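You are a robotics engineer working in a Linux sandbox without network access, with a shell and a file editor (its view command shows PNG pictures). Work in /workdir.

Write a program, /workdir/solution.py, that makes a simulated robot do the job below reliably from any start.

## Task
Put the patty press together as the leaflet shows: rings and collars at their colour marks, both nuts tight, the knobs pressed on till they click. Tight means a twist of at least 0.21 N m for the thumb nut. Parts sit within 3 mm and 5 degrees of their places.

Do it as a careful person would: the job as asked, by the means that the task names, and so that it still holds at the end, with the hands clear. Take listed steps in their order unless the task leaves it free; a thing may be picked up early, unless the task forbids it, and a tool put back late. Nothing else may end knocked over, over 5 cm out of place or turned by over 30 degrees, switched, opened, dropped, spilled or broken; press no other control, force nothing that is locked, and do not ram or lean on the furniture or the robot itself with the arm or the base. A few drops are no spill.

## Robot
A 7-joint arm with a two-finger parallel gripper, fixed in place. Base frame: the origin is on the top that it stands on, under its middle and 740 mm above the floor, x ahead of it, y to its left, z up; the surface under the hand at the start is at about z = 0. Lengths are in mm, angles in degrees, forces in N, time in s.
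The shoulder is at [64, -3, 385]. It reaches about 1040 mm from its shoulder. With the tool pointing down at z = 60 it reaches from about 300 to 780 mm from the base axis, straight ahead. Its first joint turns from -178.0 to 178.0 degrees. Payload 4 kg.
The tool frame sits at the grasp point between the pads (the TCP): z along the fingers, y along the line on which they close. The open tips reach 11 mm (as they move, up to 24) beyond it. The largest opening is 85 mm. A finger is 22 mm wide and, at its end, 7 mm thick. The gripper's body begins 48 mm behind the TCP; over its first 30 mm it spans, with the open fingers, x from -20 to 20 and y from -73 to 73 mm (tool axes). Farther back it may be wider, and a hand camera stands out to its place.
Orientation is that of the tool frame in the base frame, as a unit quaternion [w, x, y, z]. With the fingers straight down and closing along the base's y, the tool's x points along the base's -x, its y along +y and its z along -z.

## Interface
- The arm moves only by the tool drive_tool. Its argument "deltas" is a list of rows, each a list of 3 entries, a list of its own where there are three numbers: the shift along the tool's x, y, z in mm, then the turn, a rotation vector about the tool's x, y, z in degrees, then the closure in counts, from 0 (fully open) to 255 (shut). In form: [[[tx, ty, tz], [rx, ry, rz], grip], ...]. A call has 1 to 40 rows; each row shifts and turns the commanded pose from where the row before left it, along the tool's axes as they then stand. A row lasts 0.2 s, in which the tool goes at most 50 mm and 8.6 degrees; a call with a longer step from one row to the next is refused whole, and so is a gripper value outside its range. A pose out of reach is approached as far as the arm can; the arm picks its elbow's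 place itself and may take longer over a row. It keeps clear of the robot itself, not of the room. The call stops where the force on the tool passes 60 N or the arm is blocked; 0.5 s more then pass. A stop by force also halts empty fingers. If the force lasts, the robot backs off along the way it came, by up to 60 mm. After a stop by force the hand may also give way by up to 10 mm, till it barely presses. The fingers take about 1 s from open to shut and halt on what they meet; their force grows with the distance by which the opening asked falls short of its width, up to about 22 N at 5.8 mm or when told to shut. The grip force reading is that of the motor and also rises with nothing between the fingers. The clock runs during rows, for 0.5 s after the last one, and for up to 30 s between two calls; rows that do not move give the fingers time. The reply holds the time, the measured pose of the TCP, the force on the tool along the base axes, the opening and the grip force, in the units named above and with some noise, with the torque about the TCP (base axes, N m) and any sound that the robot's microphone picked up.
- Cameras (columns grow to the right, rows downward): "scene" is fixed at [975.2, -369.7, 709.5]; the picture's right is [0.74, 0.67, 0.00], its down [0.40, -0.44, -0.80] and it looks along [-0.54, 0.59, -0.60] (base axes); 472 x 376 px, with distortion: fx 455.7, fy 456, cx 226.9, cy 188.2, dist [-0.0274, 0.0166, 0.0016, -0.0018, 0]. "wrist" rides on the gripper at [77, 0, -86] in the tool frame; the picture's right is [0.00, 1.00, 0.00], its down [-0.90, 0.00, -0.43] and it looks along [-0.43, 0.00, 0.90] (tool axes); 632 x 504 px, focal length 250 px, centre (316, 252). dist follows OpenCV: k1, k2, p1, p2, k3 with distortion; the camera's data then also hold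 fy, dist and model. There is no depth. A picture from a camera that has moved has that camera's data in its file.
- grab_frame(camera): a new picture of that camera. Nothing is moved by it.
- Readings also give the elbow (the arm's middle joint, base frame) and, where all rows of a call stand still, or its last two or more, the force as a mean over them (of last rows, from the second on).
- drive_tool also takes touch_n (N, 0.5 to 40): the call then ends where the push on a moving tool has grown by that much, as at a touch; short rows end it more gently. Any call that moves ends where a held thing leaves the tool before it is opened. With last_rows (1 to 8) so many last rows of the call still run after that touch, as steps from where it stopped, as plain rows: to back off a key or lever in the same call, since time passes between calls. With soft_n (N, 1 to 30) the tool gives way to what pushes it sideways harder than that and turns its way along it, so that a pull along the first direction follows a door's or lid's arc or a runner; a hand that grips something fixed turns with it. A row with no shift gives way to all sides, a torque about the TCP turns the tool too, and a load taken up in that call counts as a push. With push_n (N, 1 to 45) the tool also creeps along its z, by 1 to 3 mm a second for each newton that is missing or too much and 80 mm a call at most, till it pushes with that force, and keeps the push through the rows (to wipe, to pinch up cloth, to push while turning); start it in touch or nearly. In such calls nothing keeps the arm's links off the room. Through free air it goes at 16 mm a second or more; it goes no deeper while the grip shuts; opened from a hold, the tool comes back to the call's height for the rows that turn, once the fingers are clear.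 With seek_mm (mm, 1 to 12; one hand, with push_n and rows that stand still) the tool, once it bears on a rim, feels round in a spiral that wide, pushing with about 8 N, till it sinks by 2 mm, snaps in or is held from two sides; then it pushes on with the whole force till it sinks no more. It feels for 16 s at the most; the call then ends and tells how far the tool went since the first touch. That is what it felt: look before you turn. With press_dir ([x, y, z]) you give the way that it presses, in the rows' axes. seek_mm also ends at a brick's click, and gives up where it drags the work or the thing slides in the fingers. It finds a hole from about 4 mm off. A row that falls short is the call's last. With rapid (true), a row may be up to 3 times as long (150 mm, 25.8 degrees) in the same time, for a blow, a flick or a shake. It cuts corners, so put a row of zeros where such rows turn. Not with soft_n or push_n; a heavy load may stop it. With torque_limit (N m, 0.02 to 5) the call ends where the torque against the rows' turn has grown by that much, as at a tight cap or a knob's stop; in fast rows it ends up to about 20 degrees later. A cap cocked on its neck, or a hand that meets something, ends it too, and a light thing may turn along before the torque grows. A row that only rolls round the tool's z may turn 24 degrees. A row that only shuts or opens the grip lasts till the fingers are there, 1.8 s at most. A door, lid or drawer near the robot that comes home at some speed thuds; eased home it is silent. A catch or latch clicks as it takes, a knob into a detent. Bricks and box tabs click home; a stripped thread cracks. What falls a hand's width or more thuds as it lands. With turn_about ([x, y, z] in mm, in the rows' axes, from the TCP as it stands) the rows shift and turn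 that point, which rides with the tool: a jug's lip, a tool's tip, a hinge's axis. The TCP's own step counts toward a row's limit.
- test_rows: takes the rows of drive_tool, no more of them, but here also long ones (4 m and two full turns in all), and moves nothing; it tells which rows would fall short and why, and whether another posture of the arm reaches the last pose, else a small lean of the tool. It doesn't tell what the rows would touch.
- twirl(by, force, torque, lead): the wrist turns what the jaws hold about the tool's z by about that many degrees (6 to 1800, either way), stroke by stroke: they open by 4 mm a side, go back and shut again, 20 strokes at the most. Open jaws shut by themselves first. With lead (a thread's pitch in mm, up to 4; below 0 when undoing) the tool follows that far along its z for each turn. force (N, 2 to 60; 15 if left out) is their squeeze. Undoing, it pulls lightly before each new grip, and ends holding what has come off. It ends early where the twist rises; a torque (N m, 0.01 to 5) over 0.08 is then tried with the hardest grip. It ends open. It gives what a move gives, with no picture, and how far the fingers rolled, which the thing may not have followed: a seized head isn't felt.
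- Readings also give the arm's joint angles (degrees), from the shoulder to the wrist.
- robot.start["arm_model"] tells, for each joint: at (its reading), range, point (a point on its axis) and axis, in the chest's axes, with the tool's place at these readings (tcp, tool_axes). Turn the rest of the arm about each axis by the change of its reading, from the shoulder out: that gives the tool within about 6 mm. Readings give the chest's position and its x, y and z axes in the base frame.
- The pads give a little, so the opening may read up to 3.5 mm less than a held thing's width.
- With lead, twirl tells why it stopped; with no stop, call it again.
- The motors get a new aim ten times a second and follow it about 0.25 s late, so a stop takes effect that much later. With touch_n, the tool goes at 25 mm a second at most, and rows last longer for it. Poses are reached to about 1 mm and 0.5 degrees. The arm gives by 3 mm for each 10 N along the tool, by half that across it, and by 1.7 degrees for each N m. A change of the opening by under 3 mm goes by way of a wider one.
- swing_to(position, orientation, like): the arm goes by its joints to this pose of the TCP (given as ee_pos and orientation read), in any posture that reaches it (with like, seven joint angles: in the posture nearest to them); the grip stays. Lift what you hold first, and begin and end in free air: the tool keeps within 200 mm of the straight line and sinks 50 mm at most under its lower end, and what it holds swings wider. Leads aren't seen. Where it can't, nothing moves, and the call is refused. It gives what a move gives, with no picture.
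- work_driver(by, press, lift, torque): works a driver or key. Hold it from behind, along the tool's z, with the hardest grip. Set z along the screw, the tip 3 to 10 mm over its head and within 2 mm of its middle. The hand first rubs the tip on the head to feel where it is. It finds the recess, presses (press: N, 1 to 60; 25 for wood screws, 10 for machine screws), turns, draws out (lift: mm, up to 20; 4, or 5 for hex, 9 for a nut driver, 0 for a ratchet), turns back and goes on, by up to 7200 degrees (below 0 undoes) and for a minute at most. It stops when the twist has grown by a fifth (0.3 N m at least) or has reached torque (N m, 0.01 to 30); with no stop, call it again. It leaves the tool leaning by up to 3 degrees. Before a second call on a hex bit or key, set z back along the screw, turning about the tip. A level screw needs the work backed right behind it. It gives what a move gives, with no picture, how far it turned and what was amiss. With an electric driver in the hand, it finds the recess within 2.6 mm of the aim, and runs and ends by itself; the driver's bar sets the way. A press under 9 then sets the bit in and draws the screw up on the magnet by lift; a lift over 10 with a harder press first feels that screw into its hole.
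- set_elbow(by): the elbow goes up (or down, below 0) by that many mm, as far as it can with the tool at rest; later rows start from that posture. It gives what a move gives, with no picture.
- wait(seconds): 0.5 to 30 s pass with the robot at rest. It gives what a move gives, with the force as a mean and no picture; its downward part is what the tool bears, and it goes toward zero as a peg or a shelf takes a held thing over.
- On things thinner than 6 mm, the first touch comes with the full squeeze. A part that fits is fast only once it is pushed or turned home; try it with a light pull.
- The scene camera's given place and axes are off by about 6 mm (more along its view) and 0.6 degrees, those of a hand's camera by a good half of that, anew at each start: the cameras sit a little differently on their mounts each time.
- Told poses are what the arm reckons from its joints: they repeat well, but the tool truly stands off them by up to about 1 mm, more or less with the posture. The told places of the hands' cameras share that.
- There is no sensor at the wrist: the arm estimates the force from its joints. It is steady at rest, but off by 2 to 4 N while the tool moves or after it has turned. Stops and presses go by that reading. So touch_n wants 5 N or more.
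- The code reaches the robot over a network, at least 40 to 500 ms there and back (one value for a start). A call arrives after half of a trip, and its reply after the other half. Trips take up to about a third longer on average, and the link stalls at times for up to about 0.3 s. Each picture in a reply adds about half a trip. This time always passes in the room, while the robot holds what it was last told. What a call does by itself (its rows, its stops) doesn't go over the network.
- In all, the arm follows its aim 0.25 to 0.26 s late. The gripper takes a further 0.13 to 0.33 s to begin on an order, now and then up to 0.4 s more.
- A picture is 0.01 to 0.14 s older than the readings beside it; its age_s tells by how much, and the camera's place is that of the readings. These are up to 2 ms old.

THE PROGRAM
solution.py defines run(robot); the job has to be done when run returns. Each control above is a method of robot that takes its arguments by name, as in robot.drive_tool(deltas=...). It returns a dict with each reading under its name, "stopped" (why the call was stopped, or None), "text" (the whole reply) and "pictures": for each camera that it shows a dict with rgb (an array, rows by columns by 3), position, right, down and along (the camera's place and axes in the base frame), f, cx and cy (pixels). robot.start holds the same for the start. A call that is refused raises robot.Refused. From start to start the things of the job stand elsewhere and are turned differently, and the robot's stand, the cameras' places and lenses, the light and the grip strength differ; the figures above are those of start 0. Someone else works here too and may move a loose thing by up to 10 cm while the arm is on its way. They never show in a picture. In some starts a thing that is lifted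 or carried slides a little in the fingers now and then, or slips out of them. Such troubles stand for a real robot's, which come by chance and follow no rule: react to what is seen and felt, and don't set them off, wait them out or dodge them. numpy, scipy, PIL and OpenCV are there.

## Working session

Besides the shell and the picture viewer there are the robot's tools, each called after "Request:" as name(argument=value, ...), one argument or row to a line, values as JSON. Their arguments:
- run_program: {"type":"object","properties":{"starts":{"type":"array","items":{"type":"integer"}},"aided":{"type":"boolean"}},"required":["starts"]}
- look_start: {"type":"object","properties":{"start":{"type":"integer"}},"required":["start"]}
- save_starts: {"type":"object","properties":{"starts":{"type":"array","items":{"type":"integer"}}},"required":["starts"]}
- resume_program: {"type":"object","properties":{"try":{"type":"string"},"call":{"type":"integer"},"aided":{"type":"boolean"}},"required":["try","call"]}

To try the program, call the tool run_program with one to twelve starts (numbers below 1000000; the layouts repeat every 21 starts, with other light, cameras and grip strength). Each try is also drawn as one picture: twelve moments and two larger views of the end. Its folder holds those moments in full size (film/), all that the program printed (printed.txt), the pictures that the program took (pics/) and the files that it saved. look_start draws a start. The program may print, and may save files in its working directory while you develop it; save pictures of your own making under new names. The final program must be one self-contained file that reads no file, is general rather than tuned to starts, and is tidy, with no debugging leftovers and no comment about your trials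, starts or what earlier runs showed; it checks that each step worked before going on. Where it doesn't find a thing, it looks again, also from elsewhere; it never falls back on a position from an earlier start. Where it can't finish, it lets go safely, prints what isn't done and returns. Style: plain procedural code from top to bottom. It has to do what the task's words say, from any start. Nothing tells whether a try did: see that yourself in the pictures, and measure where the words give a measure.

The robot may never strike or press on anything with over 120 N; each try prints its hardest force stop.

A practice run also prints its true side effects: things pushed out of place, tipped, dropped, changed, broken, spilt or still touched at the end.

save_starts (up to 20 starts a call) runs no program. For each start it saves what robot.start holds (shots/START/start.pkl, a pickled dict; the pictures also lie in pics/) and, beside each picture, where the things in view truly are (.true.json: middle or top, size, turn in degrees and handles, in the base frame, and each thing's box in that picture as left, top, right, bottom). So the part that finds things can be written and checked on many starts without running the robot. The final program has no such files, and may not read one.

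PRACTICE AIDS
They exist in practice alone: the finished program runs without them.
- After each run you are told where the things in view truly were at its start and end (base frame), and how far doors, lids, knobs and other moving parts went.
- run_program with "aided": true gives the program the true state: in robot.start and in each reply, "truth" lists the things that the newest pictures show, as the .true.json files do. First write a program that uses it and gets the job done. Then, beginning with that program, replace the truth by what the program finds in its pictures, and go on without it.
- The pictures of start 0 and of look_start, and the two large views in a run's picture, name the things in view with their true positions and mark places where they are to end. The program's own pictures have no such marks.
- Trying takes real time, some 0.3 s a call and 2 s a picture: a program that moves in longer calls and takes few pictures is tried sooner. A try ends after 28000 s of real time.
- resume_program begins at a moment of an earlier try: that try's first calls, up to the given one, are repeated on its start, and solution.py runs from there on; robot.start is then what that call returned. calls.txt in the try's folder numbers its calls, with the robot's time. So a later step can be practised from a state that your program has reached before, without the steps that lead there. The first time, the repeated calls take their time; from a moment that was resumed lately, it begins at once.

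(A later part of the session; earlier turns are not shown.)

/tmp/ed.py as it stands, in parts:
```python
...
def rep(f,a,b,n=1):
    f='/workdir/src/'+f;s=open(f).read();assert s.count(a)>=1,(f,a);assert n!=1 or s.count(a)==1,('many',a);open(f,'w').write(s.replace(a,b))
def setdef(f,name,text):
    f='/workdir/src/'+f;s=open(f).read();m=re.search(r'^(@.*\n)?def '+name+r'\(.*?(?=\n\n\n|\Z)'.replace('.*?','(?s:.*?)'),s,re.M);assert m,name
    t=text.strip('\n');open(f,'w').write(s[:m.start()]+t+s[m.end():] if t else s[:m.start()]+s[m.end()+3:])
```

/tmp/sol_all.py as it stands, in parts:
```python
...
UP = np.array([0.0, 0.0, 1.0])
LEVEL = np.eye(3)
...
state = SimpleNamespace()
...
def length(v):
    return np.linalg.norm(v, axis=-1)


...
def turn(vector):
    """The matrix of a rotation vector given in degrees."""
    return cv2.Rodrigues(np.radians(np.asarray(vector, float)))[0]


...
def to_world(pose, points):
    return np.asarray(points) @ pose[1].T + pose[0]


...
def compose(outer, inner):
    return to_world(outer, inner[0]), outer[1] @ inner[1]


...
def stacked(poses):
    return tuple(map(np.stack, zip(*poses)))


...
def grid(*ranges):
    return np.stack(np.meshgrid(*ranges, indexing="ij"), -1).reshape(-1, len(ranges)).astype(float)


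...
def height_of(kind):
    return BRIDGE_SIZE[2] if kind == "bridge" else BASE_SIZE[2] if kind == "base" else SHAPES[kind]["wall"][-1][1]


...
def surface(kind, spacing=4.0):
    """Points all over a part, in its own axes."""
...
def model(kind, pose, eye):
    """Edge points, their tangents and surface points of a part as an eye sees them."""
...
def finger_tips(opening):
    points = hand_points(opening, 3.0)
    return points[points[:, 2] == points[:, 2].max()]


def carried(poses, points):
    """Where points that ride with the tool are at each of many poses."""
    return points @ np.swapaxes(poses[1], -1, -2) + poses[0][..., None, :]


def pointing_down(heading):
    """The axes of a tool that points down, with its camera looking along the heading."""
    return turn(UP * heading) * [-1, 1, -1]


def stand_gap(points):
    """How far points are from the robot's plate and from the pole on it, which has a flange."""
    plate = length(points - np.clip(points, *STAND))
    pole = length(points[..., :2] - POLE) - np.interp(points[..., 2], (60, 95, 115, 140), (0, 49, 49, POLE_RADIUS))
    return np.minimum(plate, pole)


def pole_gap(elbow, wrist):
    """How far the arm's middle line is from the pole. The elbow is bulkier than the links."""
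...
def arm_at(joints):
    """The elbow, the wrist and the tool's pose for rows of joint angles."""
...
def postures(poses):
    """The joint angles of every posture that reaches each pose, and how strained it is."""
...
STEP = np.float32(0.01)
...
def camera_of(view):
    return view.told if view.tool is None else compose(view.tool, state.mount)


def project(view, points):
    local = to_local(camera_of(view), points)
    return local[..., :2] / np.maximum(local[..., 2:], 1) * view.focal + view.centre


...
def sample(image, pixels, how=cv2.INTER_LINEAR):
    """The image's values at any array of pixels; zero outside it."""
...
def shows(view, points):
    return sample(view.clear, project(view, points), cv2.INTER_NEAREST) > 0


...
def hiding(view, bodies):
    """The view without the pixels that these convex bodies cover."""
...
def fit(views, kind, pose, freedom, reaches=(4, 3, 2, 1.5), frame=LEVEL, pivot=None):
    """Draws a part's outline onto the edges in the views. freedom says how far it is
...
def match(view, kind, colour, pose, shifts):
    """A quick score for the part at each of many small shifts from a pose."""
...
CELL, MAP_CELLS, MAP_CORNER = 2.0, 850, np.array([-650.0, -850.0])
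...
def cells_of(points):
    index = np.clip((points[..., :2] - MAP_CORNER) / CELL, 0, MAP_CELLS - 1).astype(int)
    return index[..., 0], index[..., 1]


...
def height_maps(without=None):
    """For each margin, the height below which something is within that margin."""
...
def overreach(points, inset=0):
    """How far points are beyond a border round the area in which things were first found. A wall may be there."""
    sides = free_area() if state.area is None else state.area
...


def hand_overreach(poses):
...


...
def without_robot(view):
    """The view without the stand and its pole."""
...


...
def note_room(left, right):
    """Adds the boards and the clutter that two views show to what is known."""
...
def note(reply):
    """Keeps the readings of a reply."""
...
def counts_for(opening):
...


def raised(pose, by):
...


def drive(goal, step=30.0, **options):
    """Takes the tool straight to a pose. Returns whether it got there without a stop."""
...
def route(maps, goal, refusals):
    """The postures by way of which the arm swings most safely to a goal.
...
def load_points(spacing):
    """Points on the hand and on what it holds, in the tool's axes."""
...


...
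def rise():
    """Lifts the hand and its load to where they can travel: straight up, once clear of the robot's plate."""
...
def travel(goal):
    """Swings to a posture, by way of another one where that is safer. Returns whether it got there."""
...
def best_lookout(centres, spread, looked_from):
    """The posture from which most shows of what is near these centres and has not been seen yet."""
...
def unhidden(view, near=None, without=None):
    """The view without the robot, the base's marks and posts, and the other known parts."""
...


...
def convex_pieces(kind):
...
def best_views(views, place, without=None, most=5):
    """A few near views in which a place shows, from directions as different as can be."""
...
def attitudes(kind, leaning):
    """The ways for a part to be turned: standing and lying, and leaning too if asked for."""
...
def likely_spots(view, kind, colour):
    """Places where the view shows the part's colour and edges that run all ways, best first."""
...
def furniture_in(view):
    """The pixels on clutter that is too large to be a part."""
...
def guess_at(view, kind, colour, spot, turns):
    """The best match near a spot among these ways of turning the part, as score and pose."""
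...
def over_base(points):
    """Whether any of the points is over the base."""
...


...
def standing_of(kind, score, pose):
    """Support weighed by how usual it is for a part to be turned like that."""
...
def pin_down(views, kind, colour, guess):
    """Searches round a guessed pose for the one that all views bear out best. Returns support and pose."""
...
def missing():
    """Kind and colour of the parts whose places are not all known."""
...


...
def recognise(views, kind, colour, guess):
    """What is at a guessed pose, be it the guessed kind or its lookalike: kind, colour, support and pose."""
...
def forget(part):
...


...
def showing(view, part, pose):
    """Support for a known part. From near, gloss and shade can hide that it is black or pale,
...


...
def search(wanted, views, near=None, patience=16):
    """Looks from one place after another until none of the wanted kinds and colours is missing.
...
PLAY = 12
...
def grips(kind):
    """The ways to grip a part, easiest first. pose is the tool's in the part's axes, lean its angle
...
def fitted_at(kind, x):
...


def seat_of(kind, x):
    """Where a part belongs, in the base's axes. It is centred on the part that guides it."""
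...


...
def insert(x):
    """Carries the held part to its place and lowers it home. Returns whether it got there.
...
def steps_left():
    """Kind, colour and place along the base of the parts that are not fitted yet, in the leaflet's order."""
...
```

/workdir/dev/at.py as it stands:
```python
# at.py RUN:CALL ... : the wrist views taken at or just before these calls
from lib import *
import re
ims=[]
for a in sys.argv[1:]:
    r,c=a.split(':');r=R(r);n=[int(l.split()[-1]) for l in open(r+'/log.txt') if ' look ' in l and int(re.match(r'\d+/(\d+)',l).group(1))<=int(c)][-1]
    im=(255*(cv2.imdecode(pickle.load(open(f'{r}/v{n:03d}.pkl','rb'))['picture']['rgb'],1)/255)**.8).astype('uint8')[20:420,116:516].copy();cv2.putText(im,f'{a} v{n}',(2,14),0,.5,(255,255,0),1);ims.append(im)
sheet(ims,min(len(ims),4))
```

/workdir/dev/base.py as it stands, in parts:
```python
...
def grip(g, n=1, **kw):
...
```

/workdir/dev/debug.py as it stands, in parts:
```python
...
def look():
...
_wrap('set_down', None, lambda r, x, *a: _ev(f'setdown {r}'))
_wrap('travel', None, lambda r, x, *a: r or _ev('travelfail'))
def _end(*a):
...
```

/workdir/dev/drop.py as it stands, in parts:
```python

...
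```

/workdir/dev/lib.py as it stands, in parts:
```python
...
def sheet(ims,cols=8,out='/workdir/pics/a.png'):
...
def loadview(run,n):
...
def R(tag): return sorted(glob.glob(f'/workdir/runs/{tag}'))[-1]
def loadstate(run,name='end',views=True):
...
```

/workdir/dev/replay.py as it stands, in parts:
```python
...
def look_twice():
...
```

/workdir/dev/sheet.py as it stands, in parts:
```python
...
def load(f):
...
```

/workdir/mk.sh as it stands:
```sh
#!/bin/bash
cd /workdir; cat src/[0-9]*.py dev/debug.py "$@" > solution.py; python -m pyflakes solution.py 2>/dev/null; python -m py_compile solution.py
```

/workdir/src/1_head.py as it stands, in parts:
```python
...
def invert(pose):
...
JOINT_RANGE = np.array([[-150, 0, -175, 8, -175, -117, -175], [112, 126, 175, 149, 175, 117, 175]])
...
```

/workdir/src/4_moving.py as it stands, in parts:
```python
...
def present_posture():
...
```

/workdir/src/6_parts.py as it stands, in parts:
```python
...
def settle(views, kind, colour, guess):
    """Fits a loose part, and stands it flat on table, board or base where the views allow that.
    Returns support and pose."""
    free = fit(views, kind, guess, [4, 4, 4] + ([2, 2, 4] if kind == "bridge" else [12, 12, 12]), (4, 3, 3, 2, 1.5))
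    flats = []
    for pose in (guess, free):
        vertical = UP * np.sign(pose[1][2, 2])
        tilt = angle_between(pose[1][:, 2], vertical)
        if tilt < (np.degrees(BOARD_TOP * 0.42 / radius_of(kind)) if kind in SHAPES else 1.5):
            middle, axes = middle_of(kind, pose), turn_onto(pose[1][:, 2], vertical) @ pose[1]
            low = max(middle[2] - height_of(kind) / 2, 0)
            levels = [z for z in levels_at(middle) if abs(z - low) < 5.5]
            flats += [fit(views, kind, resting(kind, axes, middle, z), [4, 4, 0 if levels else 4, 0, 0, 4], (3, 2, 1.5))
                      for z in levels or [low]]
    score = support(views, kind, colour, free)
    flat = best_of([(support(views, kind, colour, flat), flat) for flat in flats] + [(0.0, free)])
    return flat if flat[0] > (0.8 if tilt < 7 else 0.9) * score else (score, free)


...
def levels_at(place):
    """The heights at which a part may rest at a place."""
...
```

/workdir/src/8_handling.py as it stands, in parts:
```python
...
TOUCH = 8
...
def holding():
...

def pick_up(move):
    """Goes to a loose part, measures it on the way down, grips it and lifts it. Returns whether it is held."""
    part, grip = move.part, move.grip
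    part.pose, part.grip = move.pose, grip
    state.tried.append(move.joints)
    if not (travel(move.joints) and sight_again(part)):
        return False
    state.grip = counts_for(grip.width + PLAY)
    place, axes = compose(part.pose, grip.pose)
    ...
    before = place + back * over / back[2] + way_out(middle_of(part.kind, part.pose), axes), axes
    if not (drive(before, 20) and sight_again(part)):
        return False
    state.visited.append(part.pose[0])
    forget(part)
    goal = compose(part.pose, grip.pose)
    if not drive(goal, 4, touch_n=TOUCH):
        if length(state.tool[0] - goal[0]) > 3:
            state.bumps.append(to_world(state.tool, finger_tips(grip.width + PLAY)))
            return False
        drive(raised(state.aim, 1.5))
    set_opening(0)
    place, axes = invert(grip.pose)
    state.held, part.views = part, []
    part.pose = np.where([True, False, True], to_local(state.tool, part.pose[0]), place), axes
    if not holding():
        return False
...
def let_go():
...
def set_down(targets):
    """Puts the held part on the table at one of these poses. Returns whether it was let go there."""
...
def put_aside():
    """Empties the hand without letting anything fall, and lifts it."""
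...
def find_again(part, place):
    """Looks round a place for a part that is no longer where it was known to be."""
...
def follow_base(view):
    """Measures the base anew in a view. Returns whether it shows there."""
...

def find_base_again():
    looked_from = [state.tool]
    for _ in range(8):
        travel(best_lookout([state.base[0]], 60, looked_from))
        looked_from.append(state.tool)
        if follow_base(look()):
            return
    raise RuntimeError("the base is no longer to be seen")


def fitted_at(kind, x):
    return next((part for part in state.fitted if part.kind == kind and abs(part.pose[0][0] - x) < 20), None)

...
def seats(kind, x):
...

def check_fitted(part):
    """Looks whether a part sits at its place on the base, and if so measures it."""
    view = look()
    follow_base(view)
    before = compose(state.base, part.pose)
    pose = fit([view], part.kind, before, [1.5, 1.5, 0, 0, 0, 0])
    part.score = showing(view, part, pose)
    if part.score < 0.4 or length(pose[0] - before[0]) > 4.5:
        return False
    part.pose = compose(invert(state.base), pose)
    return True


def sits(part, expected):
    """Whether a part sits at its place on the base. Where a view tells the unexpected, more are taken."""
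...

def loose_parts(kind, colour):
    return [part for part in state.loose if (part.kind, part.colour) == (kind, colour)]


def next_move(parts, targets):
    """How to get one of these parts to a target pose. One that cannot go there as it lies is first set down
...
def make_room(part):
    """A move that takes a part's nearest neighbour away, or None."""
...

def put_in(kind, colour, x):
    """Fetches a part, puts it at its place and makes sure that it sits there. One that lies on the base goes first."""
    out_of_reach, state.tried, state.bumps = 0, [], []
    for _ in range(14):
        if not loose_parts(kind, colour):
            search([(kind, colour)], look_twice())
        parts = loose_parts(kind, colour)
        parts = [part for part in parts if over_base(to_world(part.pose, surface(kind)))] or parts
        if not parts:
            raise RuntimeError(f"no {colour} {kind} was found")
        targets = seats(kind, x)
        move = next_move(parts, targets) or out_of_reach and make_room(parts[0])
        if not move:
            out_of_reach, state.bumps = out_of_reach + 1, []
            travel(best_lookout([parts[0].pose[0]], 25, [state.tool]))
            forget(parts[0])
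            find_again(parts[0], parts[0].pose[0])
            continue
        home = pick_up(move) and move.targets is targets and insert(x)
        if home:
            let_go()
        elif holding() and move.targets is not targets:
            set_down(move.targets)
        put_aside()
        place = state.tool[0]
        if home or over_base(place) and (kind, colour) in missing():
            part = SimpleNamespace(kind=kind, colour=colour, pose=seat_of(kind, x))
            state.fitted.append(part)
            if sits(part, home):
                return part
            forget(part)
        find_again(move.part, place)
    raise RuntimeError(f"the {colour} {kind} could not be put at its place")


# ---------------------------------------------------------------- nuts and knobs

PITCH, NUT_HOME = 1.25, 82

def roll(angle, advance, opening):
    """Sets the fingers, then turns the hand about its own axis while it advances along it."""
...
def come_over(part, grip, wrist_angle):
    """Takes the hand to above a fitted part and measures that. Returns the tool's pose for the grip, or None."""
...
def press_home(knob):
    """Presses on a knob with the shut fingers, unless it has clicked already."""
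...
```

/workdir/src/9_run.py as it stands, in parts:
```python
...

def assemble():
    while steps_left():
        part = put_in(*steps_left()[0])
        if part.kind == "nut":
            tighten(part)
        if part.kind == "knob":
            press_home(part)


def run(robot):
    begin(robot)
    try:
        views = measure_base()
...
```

View /workdir/pics/a.png

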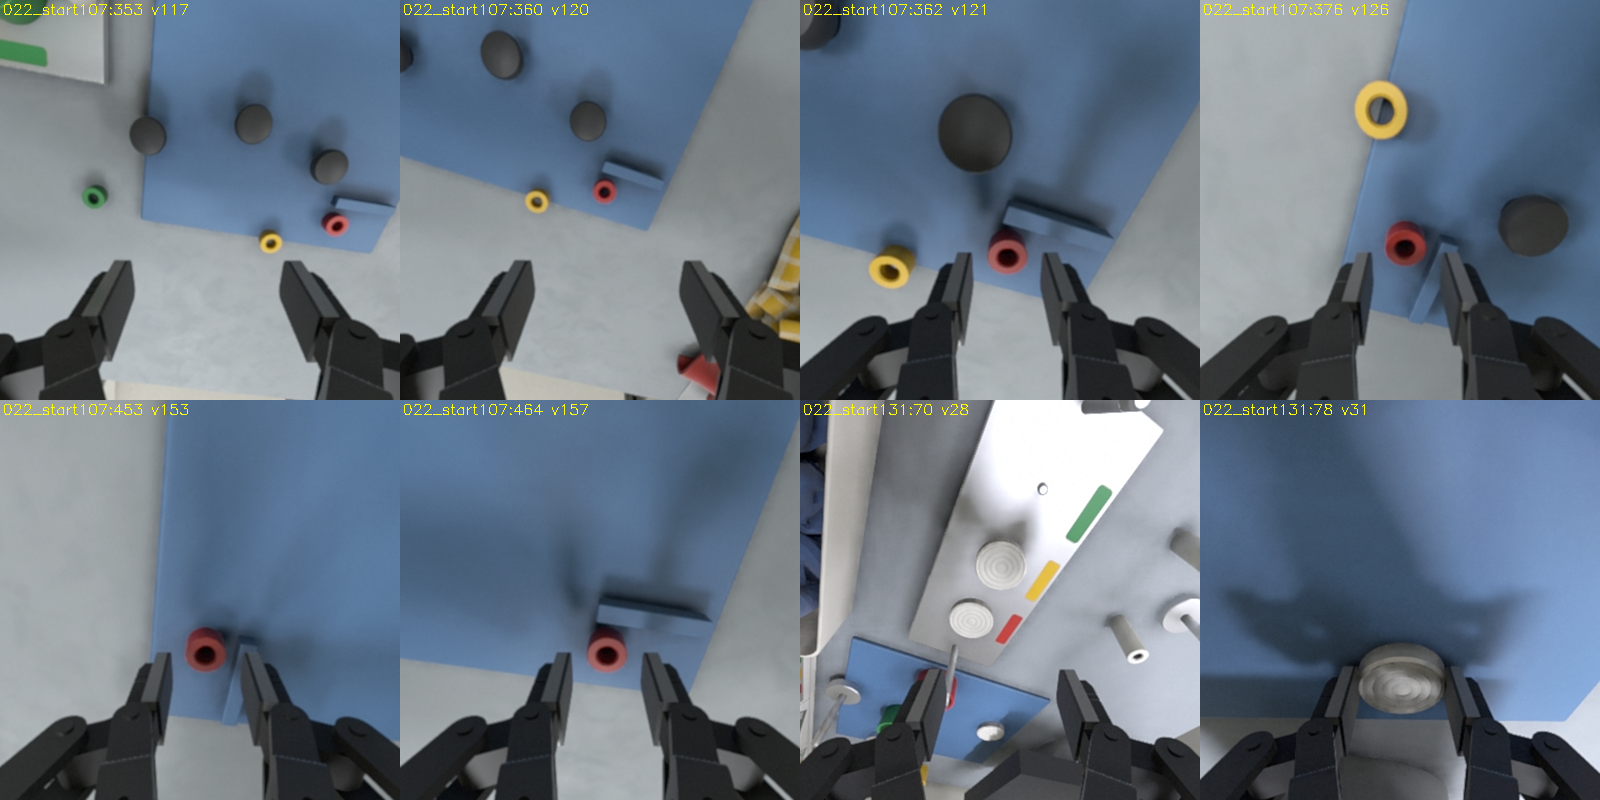

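```bash
cd /workdir/dev && cat > t26.py <<'E'
from lib import *
def rough(part):
    spots = part.pose[0] * [1, 1, 0] + grid(*[np.arange(-60, 61, CELL)] * 2, [20])
    own=[to_world(part.pose,piece) for piece in convex_pieces(part.kind)]
    E=[];W=[]
    for view in part.views:
        v=unhidden(view,part.pose[0]); v=hiding(v,own)
        clear=cv2.erode(v.clear,np.ones((3,3)))
        E.append(sample(length(v.field*STEP)*clear,project(v,spots)));W.append(sample(clear.astype('f4'),project(v,spots)))
    return spots,np.array(E),np.array(W)
ims=[]
def show(part):
    spots,E,W=rough(part);v=part.views[0]
    top=sample(v.smooth*STEP,project(v,spots)).reshape(61,61,3)
    m=(E.sum(0)/(W.sum(0)+.5)).reshape(61,61)
    f=lambda a:cv2.resize(a.clip(0,255).astype('uint8'),(183,183),interpolation=0)
    ims.extend([f(top*1.3),f(np.dstack([m*255,m*255*(m<.3),m*255*(m<.45)]))])
r=R('022_start107');loadstate(r,'c343',True)
for p in state.loose[1:]: show(p)
state.loose=[p for p in state.loose if p.colour!='red']
for ns in ([116,117],[118,119],[120,118,119],[121,120,118,119],[122,123],[127,128]):
    show(SimpleNamespace(kind='collar',pose=(np.array([648,-347.7,8]),LEVEL),views=[loadview(r,n) for n in ns]))
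r=R('022_start130');loadstate(r,'c185',True)
for p in state.loose[:13]: show(p)
sheet(ims,8)
E
python t26.py
```

```text
(no output)
```

View /workdir/pics/a.png

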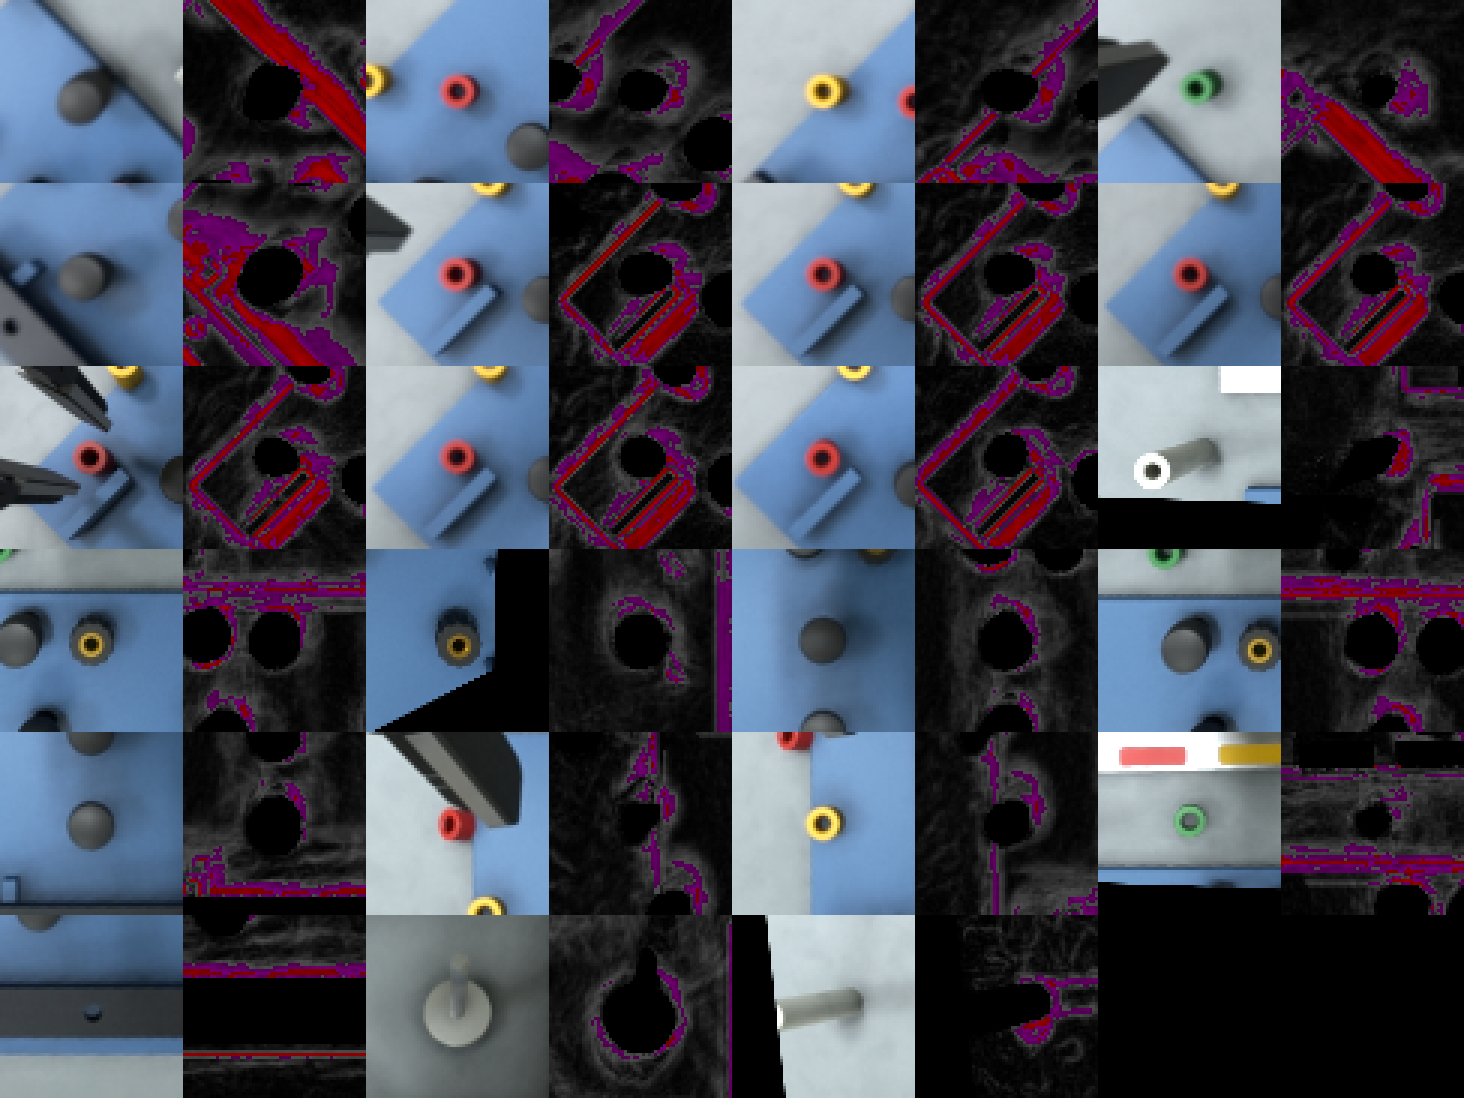

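```bash
cd /workdir/dev && cat ed.py && cp -r ../src /tmp/src_022 && cat > t27.py <<'E'
# random hard posture pairs: collision depth and risk of the planned routes
from lib import *
import re
def fine(maps,path):
    q=np.vstack([np.linspace(a,b,40) for a,b in zip(path,path[1:])]);e,w,p=arm_at(q);pts=carried(p,load_points(12.))
    rel=lambda d:max(d.max()-max(d[0],d[-1],0),0)
    return [rel(115-pts[...,2].min(-1)),rel(100-pole_gap(e,w)),rel(12-stand_gap(pts).min(-1)),rel(hand_overreach(p)-16),rel(overreach(e))]
out=[];T=0
for tag in sys.argv[1:]:
    r=R(tag);f=sorted(glob.glob(r+'/c*.st'),key=lambda s:int(re.findall(r'c(\d+)\.st',s)[0]))[8];loadstate(r,f.split('/')[-1][:-3],False)
    rng=np.random.default_rng(1);maps=height_maps();Q=[];state.opening=40
    while len(Q)<60:
        pl=np.r_[rng.uniform(-300,800,2),165];ax=pointing_down(rng.uniform(0,360))@turn([0,rng.choice([0,0,30,-30,55,-55,65,-65]),0])
        j,s=postures((pl,ax))
        if overreach(pl,45)==0 and s.min()<20 and hand_overreach(stacked([(pl,ax)]))[0]<20 and stand_gap(to_world((pl,ax),load_points(12.))).min()>25: Q.append(j[s.argmin()])
    for a,b in zip(Q[::2],Q[1::2]):
        state.joints=a;state.aim=tuple(x[0] for x in arm_at(a[None])[2]);t=time.time();legs=list(route(maps,b,0));T+=time.time()-t
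        out.append(fine(maps,[a]+legs)+[len(legs),np.abs(np.diff([a]+legs,axis=0)).max(1).sum()/np.abs(a-b).max()])
o=np.array(out);print('n',len(o),'t',round(T/len(o),2),'count>0',(o[:,:5]>0).sum(0),'>20',(o[:,:5]>20).sum(0),'max',o.max(0),'mean',o.mean(0))
E
time python t27.py 022_start130 022_start138 022_start107 022_start131
```

```text
import re,sys
def rep(f,a,b,n=1):
    f='/workdir/src/'+f;s=open(f).read();assert s.count(a)>=1,(f,a);assert n!=1 or s.count(a)==1,('many',a);open(f,'w').write(s.replace(a,b))
def setdef(f,name,text):
    f='/workdir/src/'+f;s=open(f).read();m=re.search(r'^(@.*\n)?def '+name+r'\(.*?(?=\n\n\n|\Z)'.replace('.*?','(?s:.*?)'),s,re.M);assert m,name
    t=text.strip('\n');open(f,'w').write(s[:m.start()]+t+s[m.end():] if t else s[:m.start()]+s[m.end()+3:])
n 120 t 0.12 count>0 [12  0  1  9  0] >20 [3 0 0 1 0] max [60.96  0.   12.   32.54  0.    2.    2.34] mean [1.68 0.   0.1  0.69 0.   1.64 1.04]
real	0m17.098s
user	0m15.989s
sys	0m1.295s
```

```bash
cd /workdir/dev && cat > /tmp/e1.py <<'E'
import sys; sys.path.insert(0,'/workdir/dev')
from ed import *
setdef('4_moving.py','route','')
setdef('4_moving.py','route_risk','''
def route_risk(maps, routes):
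    """A cost for the detour and for what the arm comes near when it swings through each row of postures."""
    along, legs = np.linspace(0, 1, 10)[:, None], np.diff(routes, axis=1)
    elbow, wrist, poses = arm_at((routes[:, :-1, None] + legs[:, :, None] * along).reshape(-1, 7))
    points, places = carried(poses, load_points(12.0)), poses[0].reshape(-1, len(along), 3)
    straight = places[:, :1] + (places[:, -1:] - places[:, :1]) * along
    dangers = np.stack([3 * (np.maximum(maps[16][cells_of(points)] + 10, 125) - points[..., 2]).max(-1),
                        2 * (117 - pole_gap(elbow, wrist)), 3 * (30 - stand_gap(points).min(-1)),
                        hand_overreach(poses) - 16, overreach(elbow) / 8, length(places - straight).ravel() - 170,
                        (straight[..., 2].min(1, keepdims=True) - places[..., 2]).ravel() - 35])
    dangers = np.maximum(dangers, 0).reshape(len(dangers), len(routes), -1)
    detour = np.abs(legs).max(2).sum(1) - np.abs(legs.sum(1)).max(1)
    return (dangers.max(2) - dangers[..., [0, -1]].max(2)).sum(0) + detour / 15 + legs.shape[1]


def route(maps, goal, refusals):
    """The postures by way of which the arm swings most safely to a goal; more of them are tried while the risk is high.
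    After refusals, other ways get their turn, and a wrist that has to bend over to its other side is first stretched."""
    start = present_posture()
    found = [(route_risk(maps, np.array([[start, goal]]))[0] + 1000 * refusals, [start, goal])]
    for count, bearable in ((1, 4), (1, 15), (2, 20), (2, 30), (3, 40)):
        if best_of(found, -1)[0] > bearable:
            risk, way = np.inf, np.linspace(start, goal, count + 2)
            for spread in (2, 1.5, 1, 0.7, 0.4):
                trials = np.tile(way, (90, 1, 1))
                scatter = state.random.uniform(0, spread, (90, count, 1)) * [12, 9, 12, 14, 12, 16, 35]
                trials[:, 1:-1] = np.clip(state.random.normal(way[1:-1], scatter), JOINT_RANGE[0] + 8, JOINT_RANGE[1] - 8)
                if refusals % 3 and start[5] * np.sign(goal[5]) < 3:
                    trials[:, 1, 5] = 4 * np.sign(goal[5])
                risks = route_risk(maps, trials) + state.random.uniform(0, 3 * refusals, 90)
                risk, way = best_of([(risk, way), *zip(risks, trials)], -1)
                if risk < bearable + 2 * refusals:
                    break
            found.append((risk, way))
    return best_of(found, -1)[1][1:]
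''')
setdef('1_head.py','best_of','''
def best_of(entries, sign=1):
    """The entry whose first item is the highest, or with a sign of -1 the lowest."""
    return max(entries, key=lambda entry: sign * entry[0])
''')
E
python /tmp/e1.py; time python t27.py 022_start130 022_start138 022_start107 022_start131
cat > t28.py <<'E'
from lib import *
exec(open('t27.py').read().split('out=[]')[0])
r=R('022_start130');loadstate(r,'c185',False);maps=height_maps()
g=[g for g in grips('plunger') if g.lean==55][0];state.held=SimpleNamespace(kind='plunger',pose=invert(g.pose),grip=g);state.opening=10
a=np.array([83,58,-47,122,-103,-90,-3.]);b=np.array([31,52,0,91,34,82,26.])
for k in range(8):
    state.joints=a;state.aim=tuple(x[0] for x in arm_at(a[None])[2]);t=time.time();legs=list(route(maps,b,k%4));print(round(time.time()-t,1),len(legs),np.round(fine(maps,[a]+legs)),route_risk(maps,np.array([[a]+legs])))
E
python t28.py
```

```text
n 120 t 0.1 count>0 [4 0 0 1 1] >20 [0 0 0 0 0] max [1.7  0.   0.   0.31 2.13 2.   1.31] mean [0.04 0.   0.   0.   0.02 1.71 1.02]
1.4 2 [0. 0. 0. 6. 0.] [16.75]
3.2 3 [7. 0. 0. 0. 0.] [25.6]
1.0 2 [3. 0. 0. 0. 0.] [11.51]
0.7 2 [1. 0. 0. 0. 0.] [9.03]
0.6 2 [1. 0. 0. 0. 0.] [6.56]
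0.6 2 [2. 0. 0. 0. 0.] [4.84]
1.0 2 [2. 0. 0. 7. 0.] [12.78]
0.6 2 [0. 0. 0. 0. 0.] [3.83]
real	0m14.614s
user	0m13.850s
sys	0m0.955s
```

```bash
cd /workdir/dev && cat > t29.py <<'E'
# scores of open fitted parts (present) and not-yet-fitted seats (absent) in empty-hand views
from lib import *
import re,collections
S=collections.defaultdict(list)
for r in sorted(glob.glob('/workdir/runs/022_*'))[:int(sys.argv[1])]:
    if '130' in r: continue
    cs=sorted(int(re.findall(r'c(\d+)\.st',s)[0]) for s in glob.glob(r+'/c*.st'))
    looks=[(int(re.match(r'\d+/(\d+)',l).group(1)),int(l.split()[-1])) for l in open(r+'/log.txt') if ' look ' in l]
    for a,b in zip(cs[:12],cs[1:13]):
        loadstate(r,f'c{a}',False)
        for c,n in looks:
            if not a<=c<b: continue
            d=pickle.load(open(f'{r}/v{n:03d}.pkl','rb'))
            if d['tool'][0][2]<140 or not(c==a or d['opening']>65): continue
            v=loadview(r,n);state.held=None
            absent=[SimpleNamespace(kind=k,colour=col,pose=seat_of(k,x)) for k,col,x in steps_left()[:3] if k in('disc','ring','plunger','sleeve')]
            for p in state.fitted+absent:
                if p.kind=='disc' and fitted_at('ring',p.pose[0][0]): continue
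                w=compose(state.base,p.pose);dist=length(camera_of(v)[0]-w[0]);sh=shows(without_robot(v),model(p.kind,w,camera_of(v)[0])[0]).mean()
                if dist>450 or sh<.7: continue
                pose=fit([v],p.kind,w,[1.5,1.5,0,0,0,0]);S[p.kind,any(p is q for q in absent)].append(showing(v,p,pose)*(length(pose[0]-w[0])<4.5))
for k in sorted(S): print(k,len(S[k]),np.quantile(S[k],[0,.03,.1,.3,.5,.9,.97,1]))
E
time python t29.py 12
```

```text
('disc', False) 92 [0.46 0.58 0.63 0.68 0.74 0.81 0.84 0.88]
('disc', True) 56 [0.02 0.03 0.04 0.06 0.07 0.12 0.15 0.23]
('plunger', False) 114 [0.28 0.41 0.44 0.52 0.58 0.77 0.83 0.88]
('plunger', True) 119 [0.   0.02 0.05 0.08 0.11 0.22 0.27 0.29]
('ring', False) 234 [0.24 0.37 0.45 0.56 0.61 0.72 0.74 0.77]
('ring', True) 89 [0.   0.   0.   0.   0.   0.   0.02 0.02]
('sleeve', False) 26 [0.49 0.49 0.51 0.57 0.61 0.67 0.69 0.72]
('sleeve', True) 45 [0.06 0.07 0.08 0.11 0.12 0.17 0.19 0.2 ]
real	0m22.248s
user	0m20.384s
sys	0m1.820s
```

```bash
cd /workdir/dev && cat > /tmp/e2.py <<'E'
import sys; sys.path.insert(0,'/workdir/dev')
from ed import *
f='8_handling.py'
setdef(f,'check_fitted','''
def find_fitted(view, part):
    """Where a view shows a fitted part, in the base's axes; None if it is not at its place."""
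    before = compose(state.base, part.pose)
    pose = fit([view], part.kind, before, [1.5, 1.5, 0, 0, 0, 0])
    part.score = showing(view, part, pose)
    return compose(invert(state.base), pose) if part.score > 0.4 and length(pose[0] - before[0]) < 4.5 else None


def check_fitted(part):
    """Looks whether a part sits at its place on the base, and if so measures it."""
    view = look()
    follow_base(view)
    pose = find_fitted(view, part)
    part.pose = pose or part.pose
    return pose is not None
''')
rep(f,'''def loose_parts(''','''def undisturbed():
    """Whether the fitted parts that nothing holds down yet still sit at their places. The others are forgotten."""
    doubtful = [part for part in state.fitted if part.kind != "disc" or not fitted_at("ring", part.pose[0][0])]
    doubtful, looked_from = [] if fitted_at("bridge", 0) else doubtful, []
    while doubtful and len(looked_from) < 5:
        travel(best_lookout([to_world(state.base, part.pose[0]) for part in doubtful], 10, looked_from))
        looked_from.append(state.tool)
        view = look()
        if not follow_base(view):
            view = find_base_again()
        doubtful = [part for part in doubtful if not find_fitted(view, part)]
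    for part in doubtful:
        forget(part)
    return not doubtful


def loose_parts(''')
setdef(f,'find_base_again','''
def find_base_again():
    """Looks for the base from other places. Returns the view in which it shows."""
    looked_from = [state.tool]
    for _ in range(8):
        travel(best_lookout([state.base[0]], 60, looked_from))
        looked_from.append(state.tool)
        view = look()
        if follow_base(view):
            return view
    raise RuntimeError("the base is no longer to be seen")
''')
rep(f,'''def pick_up(''','''def note_bump(part):
    """Remembers what the finger tips have met beside a part. It is where the part's views show the most edges."""
    tips = to_world(state.tool, finger_tips(part.grip.width + PLAY))
    spots = np.vstack(tips[:, None] + grid((-2, 2), (-2, 2), [0]))
    views = [hiding(view, [to_world(part.pose, piece) for piece in convex_pieces(part.kind)]) for view in part.views]
    edges = sum(length(sample(view.field, project(view, spots))) * shows(view, spots) for view in views)
    state.bumps.append(spots[edges >= np.quantile(edges, 0.75)])


def pick_up(''')
rep(f,"state.bumps.append(to_world(state.tool, finger_tips(grip.width + PLAY)))","note_bump(part)")
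setdef(f,'put_in','''
def put_in(kind, colour, x):
    """Fetches a part, puts it at its place and makes sure that it sits there. One that lies on the base goes first.
    Returns the part, or None where an earlier step has to be done again first."""
    move, state.tried, state.bumps = True, [], []
    for _ in range(20):
        if not loose_parts(kind, colour):
            search([(kind, colour)], look_twice())
        parts = loose_parts(kind, colour)
        parts = [part for part in parts if over_base(to_world(part.pose, surface(kind)))] or parts
        if not parts:
            raise RuntimeError(f"no {colour} {kind} was found")
        targets = seats(kind, x)
        move = next_move(parts, targets) or not move and make_room(parts[0])
        if not move:
            state.bumps = []
            travel(best_lookout([parts[0].pose[0]], 25, [state.tool]))
            forget(parts[0])
            find_again(parts[0], parts[0].pose[0])
            continue
        home = pick_up(move) and move.targets is targets and insert(x)
        if home:
            let_go()
        elif holding() and move.targets is not targets:
            set_down(move.targets)
        put_aside()
        place = state.tool[0]
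        if home or over_base(place) and (kind, colour) in missing():
            part = SimpleNamespace(kind=kind, colour=colour, pose=seat_of(kind, x))
            state.fitted.append(part)
            if sits(part, home):
                return part
            forget(part)
        find_again(move.part, place)
        if not undisturbed():
            return None
    raise RuntimeError(f"the {colour} {kind} could not be put at its place")
''')
setdef(f,'tighten','''
def screw_down(nut, goal):
    """Runs a nut down with a light grip in long strokes, then pulls it tight. Returns whether the torque was reached."""
    to_go = (nut.pose[0][2] - NUT_HOME) / PITCH * 360
    state.grip = counts_for(39)
    drive(raised(goal, 16), 20)
    drive(goal, 4, touch_n=TOUCH)
    while roll(-min(300, (150 - state.joints[6]) / 0.76), 0, 39) and to_go > 20:
        stroke = np.clip((88 - state.joints[0]) / 0.22, 60, min(to_go, 300))
        roll(stroke, stroke / 360 * PITCH, 26)
        to_go -= stroke
    for torque, most in ((0.3, 540), (0.26, 120), (0.235, 120)):
        stopped = note(state.robot.twirl(by=most, force=60, torque=torque, lead=PITCH))["stopped"]
        state.aim, state.grip = state.tool, counts_for(state.opening)
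        tight = "rose to the torque" in (stopped or "")
        if tight:
            break
    rise()
    nut.pose = np.r_[nut.pose[0][:2], NUT_HOME + to_go / 360 * PITCH * (not tight)], LEVEL
    return tight


def tighten(nut):
    """Screws a nut down until it is tight. One that is no longer on its post is forgotten."""
    for _ in range(5):
        goal = come_over(nut, grips("nut")[0], -20)
        tight = goal and screw_down(nut, goal)
        if not sits(nut, True):
            forget(nut)
            return
        if tight:
            return
    raise RuntimeError("a nut could not be tightened")
''')
setdef('9_run.py','assemble','''
def assemble():
    for _ in range(len(steps_left()) + 10):
        part = put_in(*steps_left()[0])
        if part and part.kind == "nut":
            tighten(part)
        if part and part.kind == "knob":
            press_home(part)
        if not steps_left():
            return
    raise RuntimeError("parts keep coming off again")
''')
E
python /tmp/e2.py; sed -i "s/^_wrap('travel'/_wrap('undisturbed', lambda: _D['n'], lambda r, x: (_L('undisturbed', r, _D['n'] - x), (not r or _D['n'] - x > 2) and _ev(f\"disturbed {not r} {_D['n'] - x}\")))\n_wrap('note_bump', lambda p: _ev('bump'))\n_wrap('travel'/" debug.py; cat replay.py; cat probe.py; ../lg.sh 021_start105 36 62 150; python at.py 021_start105:46 021_start105:50 021_start105:52 021_start105:62
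```

```text
# replay.py RUN CALL kind : replays the search that follows that call
from lib import *
import lib,re
run=R(sys.argv[1]);call=int(sys.argv[2]);kind=sys.argv[3]
L=[(int(re.match(r'\d+/(\d+)',l).group(1)),l) for l in open(run+'/log.txt') if re.match(r'\d+/\d+',l)]
sts=sorted(int(f.split('/c')[-1][:-3]) for f in glob.glob(run+'/c*.st'));st=max(s for s in sts if s<=call)
loadstate(run,f'c{st}')
looks=[(c,int(l.split()[-1])) for c,l in L if ' look ' in l]
if not state.first_views: state.first_views=[loadview(run,n) for c,n in looks if c<=sts[0]][1:]
for c,l in L:
    if st<=c<=call and ' pick '+kind in l:
        p=np.array(re.search(r'\[(.*?)\]',l).group(1).split(),float)
        for q in state.loose:
            if q.kind==kind and length(q.pose[0]-p)<15: forget(q)
for p in state.loose: p.colour=COLOURS[p.kind] if p.colour not in MARK_COLOURS else p.colour
ns=[n for c,n in looks if c>call];V=[loadview(run,n) for n in ns[:int(__import__("os").environ.get("N",12))]]
while not 30<length(V[0].tool[0]-V[1].tool[0])<45: V.pop(0)
class Done(Exception): pass
n=[0]
def look_twice():
    if n[0]+2>len(V) or not 30<length(V[n[0]].tool[0]-V[n[0]+1].tool[0])<45: raise Done
    n[0]+=2;note_room(*V[n[0]-2:n[0]]);return V[n[0]-2:n[0]]
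lib.travel=lib.best_lookout=lambda *a:None;lib.look_twice=look_twice
old=[id(p) for p in state.loose];keep=list(state.loose);t=time.time();print('missing',missing(),'views',[v.n for v in V])
try: search(missing(),look_twice(),V[0].tool[0])
except Done: print('ran out')
print(n,f'{time.time()-t:.0f}s',missing());ims=[]
for p in state.loose:
    if id(p) not in old:
        print(p.kind,p.pose[0],angle_between(p.pose[1][:,2],UP).round(1),round(p.score,2));ims+=[crop(v,p.kind,p.pose,text=str(v.n)) for v in p.views[:4]]
        if len(sys.argv)>4:
            state.area=free_area();m=next_move([p],seats(p.kind,0));print(m and (m.cost,m.grip.lean,m.grip.width,angle_between(m.targets[1][0][:,2],UP)))
if ims: sheet(ims,4)
import resource;print("rss",resource.getrusage(0).ru_maxrss//1024)
# probe.py RUN STATE kind x y nviews : how a part near x y is recognised from the first n views
from lib import *
r=R(sys.argv[1]);loadstate(r,sys.argv[2],False);kind=sys.argv[3];c=np.array([float(sys.argv[4]),float(sys.argv[5]),15]);ims=[]
for p in state.loose:
    if length((p.pose[0]-c)[:2])<30: print('was',p.kind,p.pose[0],p.score,p.views);forget(p)
for n in sys.argv[6:]:
    V=allviews(r,int(n))[1:];W=best_views(V,c);col=COLOURS[kind]
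    print(n,[(w.n,round(length(camera_of(w)[0]-c))) for w in W])
    for v in W[:2]:
        S=likely_spots(v,kind,col);k=[i for i,x in enumerate(S) if length((x-c)[:2])<25]
        sc,g=guess_at(v,kind,col,c,[LEVEL]);x=pin_down(W,kind,col,g);y=recognise(W,kind,col,g)
        print(' ',v.n,'rank',k,f'guess {sc:.2f} pin {x[0]:.2f} nocolour {support(W,kind,None,x[1]):.2f}',x[1][0],angle_between(x[1][1][:,2],UP).round(),'->',y[0],round(y[2],2),'furn',np.mean([sample(furniture_in(w),project(w,c)) for w in W]))
    ims+=[crop(w,kind,x[1],text=str(w.n)) for w in W];ims+=[ims[0]*0]*(-len(ims)%5)
sheet(ims,5)
91/36 searched [] plunger [-166.3 358.4 -0] t0.0 s0.67 disc [-193.4 281.1 0] t0.0 s0.78
91/36 !! search8
91/36 == PUT disc pale -68 cpu 57
91/36 pick disc [52 387.7 8] t0.0 s0.73 cost 10 lean 0 w 46 to [351.9 233.8 14] 0.0
116/37 swing [52 387 170] [78 33 -18 116 18 34 128] dq 0 w 85.1
116/38 sight True disc [52 387.9 8] t0.0 s0.72 d [0 0.2 0]
118/39 drive [52.2 387.4 50.5] F [-1.9 -3.4 -0.6] w 58.5 j [84 121] 
118/40 sight True disc [51.3 388.7 8] t0.0 s0.79 d [-0.8 0.9 -0]
120/41 drive [51.6 389 32.8] F [1.4 2.1 0.8] w 58.5 j [86 120] 
122/42 drive [51.5 388.9 32.9] F [1.1 2.2 0.5] w 45.9 j [86 120] 
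125/44 drive [51.3 388.3 170.4] F [-0.8 2.5 -1.9] w 45.9 j [77 127] 
128/45 swing [352 233 170] [40 30 2 119 -1 31 92] dq 1 the held thing left the tool; the commanded pose is now the measured one thud w 0.0
128/45 !! travelfail
128/45 !! insertfail
128/45 foot [352.4 233.9 144.9] 0.1
130/46 drive [352.3 233.3 169.7] F [2.8 5.3 0.5] w 58.5 j [40 92] 
131/47 drive [352.3 233.3 169.6] F [2.8 5.4 0.4] w 70.3 j [40 92] 
133/49 drive [321 207.6 170] F [1.7 4.1 1.5] w 70.3 j [39 92] 
133/50 searched [] disc [-193.4 281.1 0] t0.0 s0.78 disc [329.2 258.1 8] t0.0 s0.62
133/50 !! search0
133/50 pick disc [244.6 117.3 0] t0.0 s0.69 cost 16 lean 7 w 46 to [351.9 233.8 14] 0.0
143/51 swing [246 117 171] [80 43 78 142 -56 53 43] dq 4 w 70.3
143/52 sight True disc [244.1 117.3 -0] t0.0 s0.74 d [-0.5 0 -0]
146/53 drive [246 117 44] F [2.1 4.5 2.8] w 57.1 j [66 69] 
146/54 sight True disc [244.1 117.4 0] t0.0 s0.74 d [-0 0.1 0]
148/55 drive [245.9 116.9 25.6] F [0.9 1 0.7] w 57.1 j [65 72] 
150/56 drive [246.1 117.3 25.7] F [0.3 1 0.5] w 45.9 j [65 72] 
152/58 drive [245.7 117.4 170.7] F [0.6 0.4 -1.6] w 45.9 j [79 41] 
159/59 swing [354 233 171] [34 31 2 117 -13 34 -63] dq 1 w 45.9
159/60 held True disc [1.7 0.4 25.8] t173.0 s0.71 was 0.71 d [-0 -0 -0]
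159/60 base True d [0 0] 0.02
161/61 drive [353 233.3 55.8] F [-1.9 -0.4 1.7] w 45.9 j [31 -58] 
161/62 base True d [-0.6 -0] -0.04
161/62 held True disc [1.7 0.5 25.8] t173.0 s0.71 was 0.71 d [0.1 0.1 0]
```

View /workdir/pics/a.png

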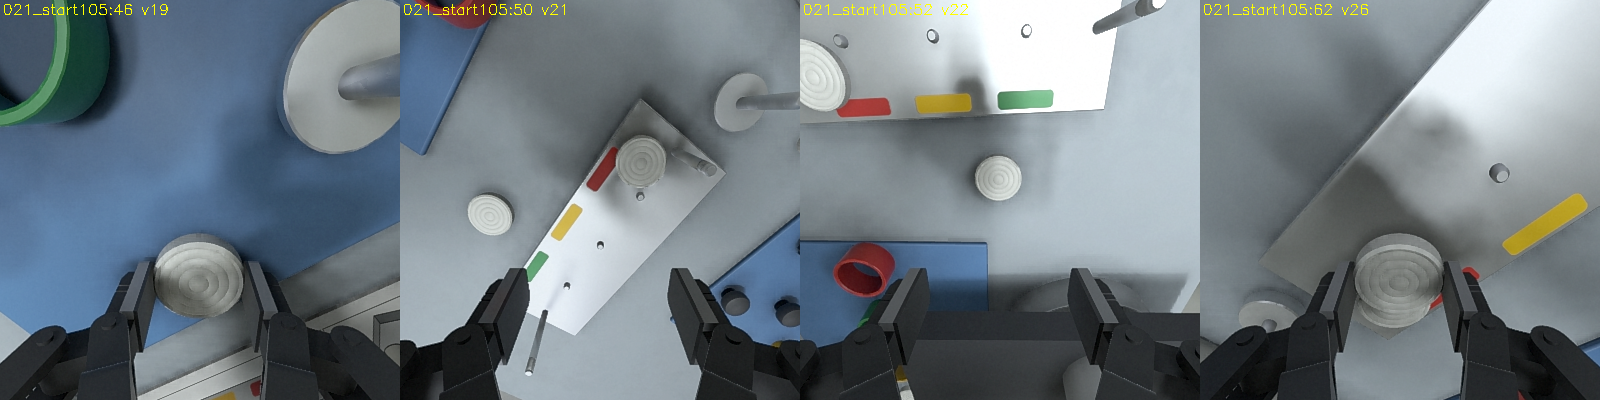

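```bash
cd /workdir/dev && cat > t30.py <<'E'
from lib import *
r=R('021_start105');loadstate(r,'c36')
for p in state.loose:
    if length(p.pose[0]-[52,387,8])<10: forget(p)
V=[loadview(r,20),loadview(r,21)];note_room(*V);c=np.array([329,258,20.])
v=unhidden(V[0]);S=likely_spots(v,'disc','pale');k=[i for i,x in enumerate(S) if length((x-c)[:2])<35];print(k,[S[i] for i in k])
for i in k:
    sc,g=guess_at(v,'disc','pale',S[i],attitudes('disc',False));print('guess',sc,g[0],g[1][2,2])
    W=best_views(V,to_world(g,UP*8));print(len(W));s,p=pin_down(W,'disc','pale',g);print(s,p[0],p[1][2,2],standing_of('disc',s,p));y=recognise(W,'disc','pale',g);print(y[:3],y[3][0])
    print(np.mean([sample(furniture_in(w),project(w,c)) for w in W]))
E
python t30.py; N=2 python replay.py 021_start105 46 disc
```

```text
[0, 1, 3, 4, 9] [array([359.01, 252.6 ,  15.  ]), array([311.01, 272.6 ,  15.  ]), array([331.01, 248.6 ,  15.  ]), array([343.01, 276.6 ,  15.  ]), array([303.01, 244.6 ,  15.  ])]
guess 0.32295113801956177 [336.   257.53  14.  ] 1.0
2
0.610396233526238 [328.6  257.94  14.  ] 1.0 0.610396233526238
('disc', 'pale', np.float64(0.610396233526238)) [328.6  257.94  14.  ]
0.0
guess 0.40169307589530945 [331.38 255.91  14.  ] 1.0
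2
0.6058406947415552 [328.67 258.04  14.  ] 1.0 0.6058406947415552
('disc', 'pale', np.float64(0.6058406947415552)) [328.67 258.04  14.  ]
0.0
guess 0.5581801533699036 [329.76 258.5   14.  ] 1.0
2
0.610715576364007 [328.59 257.91  14.  ] 1.0 0.610715576364007
('disc', 'pale', np.float64(0.610715576364007)) [328.59 257.91  14.  ]
0.0
guess 0.4234756529331207 [330.1  256.57  14.  ] 1.0
2
0.6816424327268369 [330.71 257.22   7.15] 1.0 0.0
('disc', 'pale', np.float64(0.6816424327268369)) [330.71 257.22   7.15]
0.0
guess 0.2886068820953369 [306.21 267.41  37.  ] 6.123233995736766e-17
2
0.395815065620006 [293.26 259.15  28.67] 0.08228896243414498 0.3681080110266056
('disc', 'pale', np.float64(0.395815065620006)) [293.26 259.15  28.67]
0.0
missing [('disc', 'pale')] views [20, 21]
ran out
[2] 3s [('disc', 'pale')]
rss 271
```

```bash
cd /workdir/dev && cat > /tmp/e3.py <<'E'
import sys; sys.path.insert(0,'/workdir/dev')
from ed import *
rep('6_parts.py',"low = max(middle[2] - height_of(kind) / 2, 0)","low = max(middle[2] - height_of(kind) / 2, levels_at(middle)[0])")
E
python /tmp/e3.py;  N=2 python replay.py 021_start105 46 disc p; cd ..; ./mk.sh dev/drop.py
```

```text
missing [('disc', 'pale')] views [20, 21]
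[2] 2s []
disc [328.73 257.46  14.  ] 0.0 0.57
(np.float64(10.047574129073663), 0, 46, np.float64(0.00142620427974511))
rss 271
```

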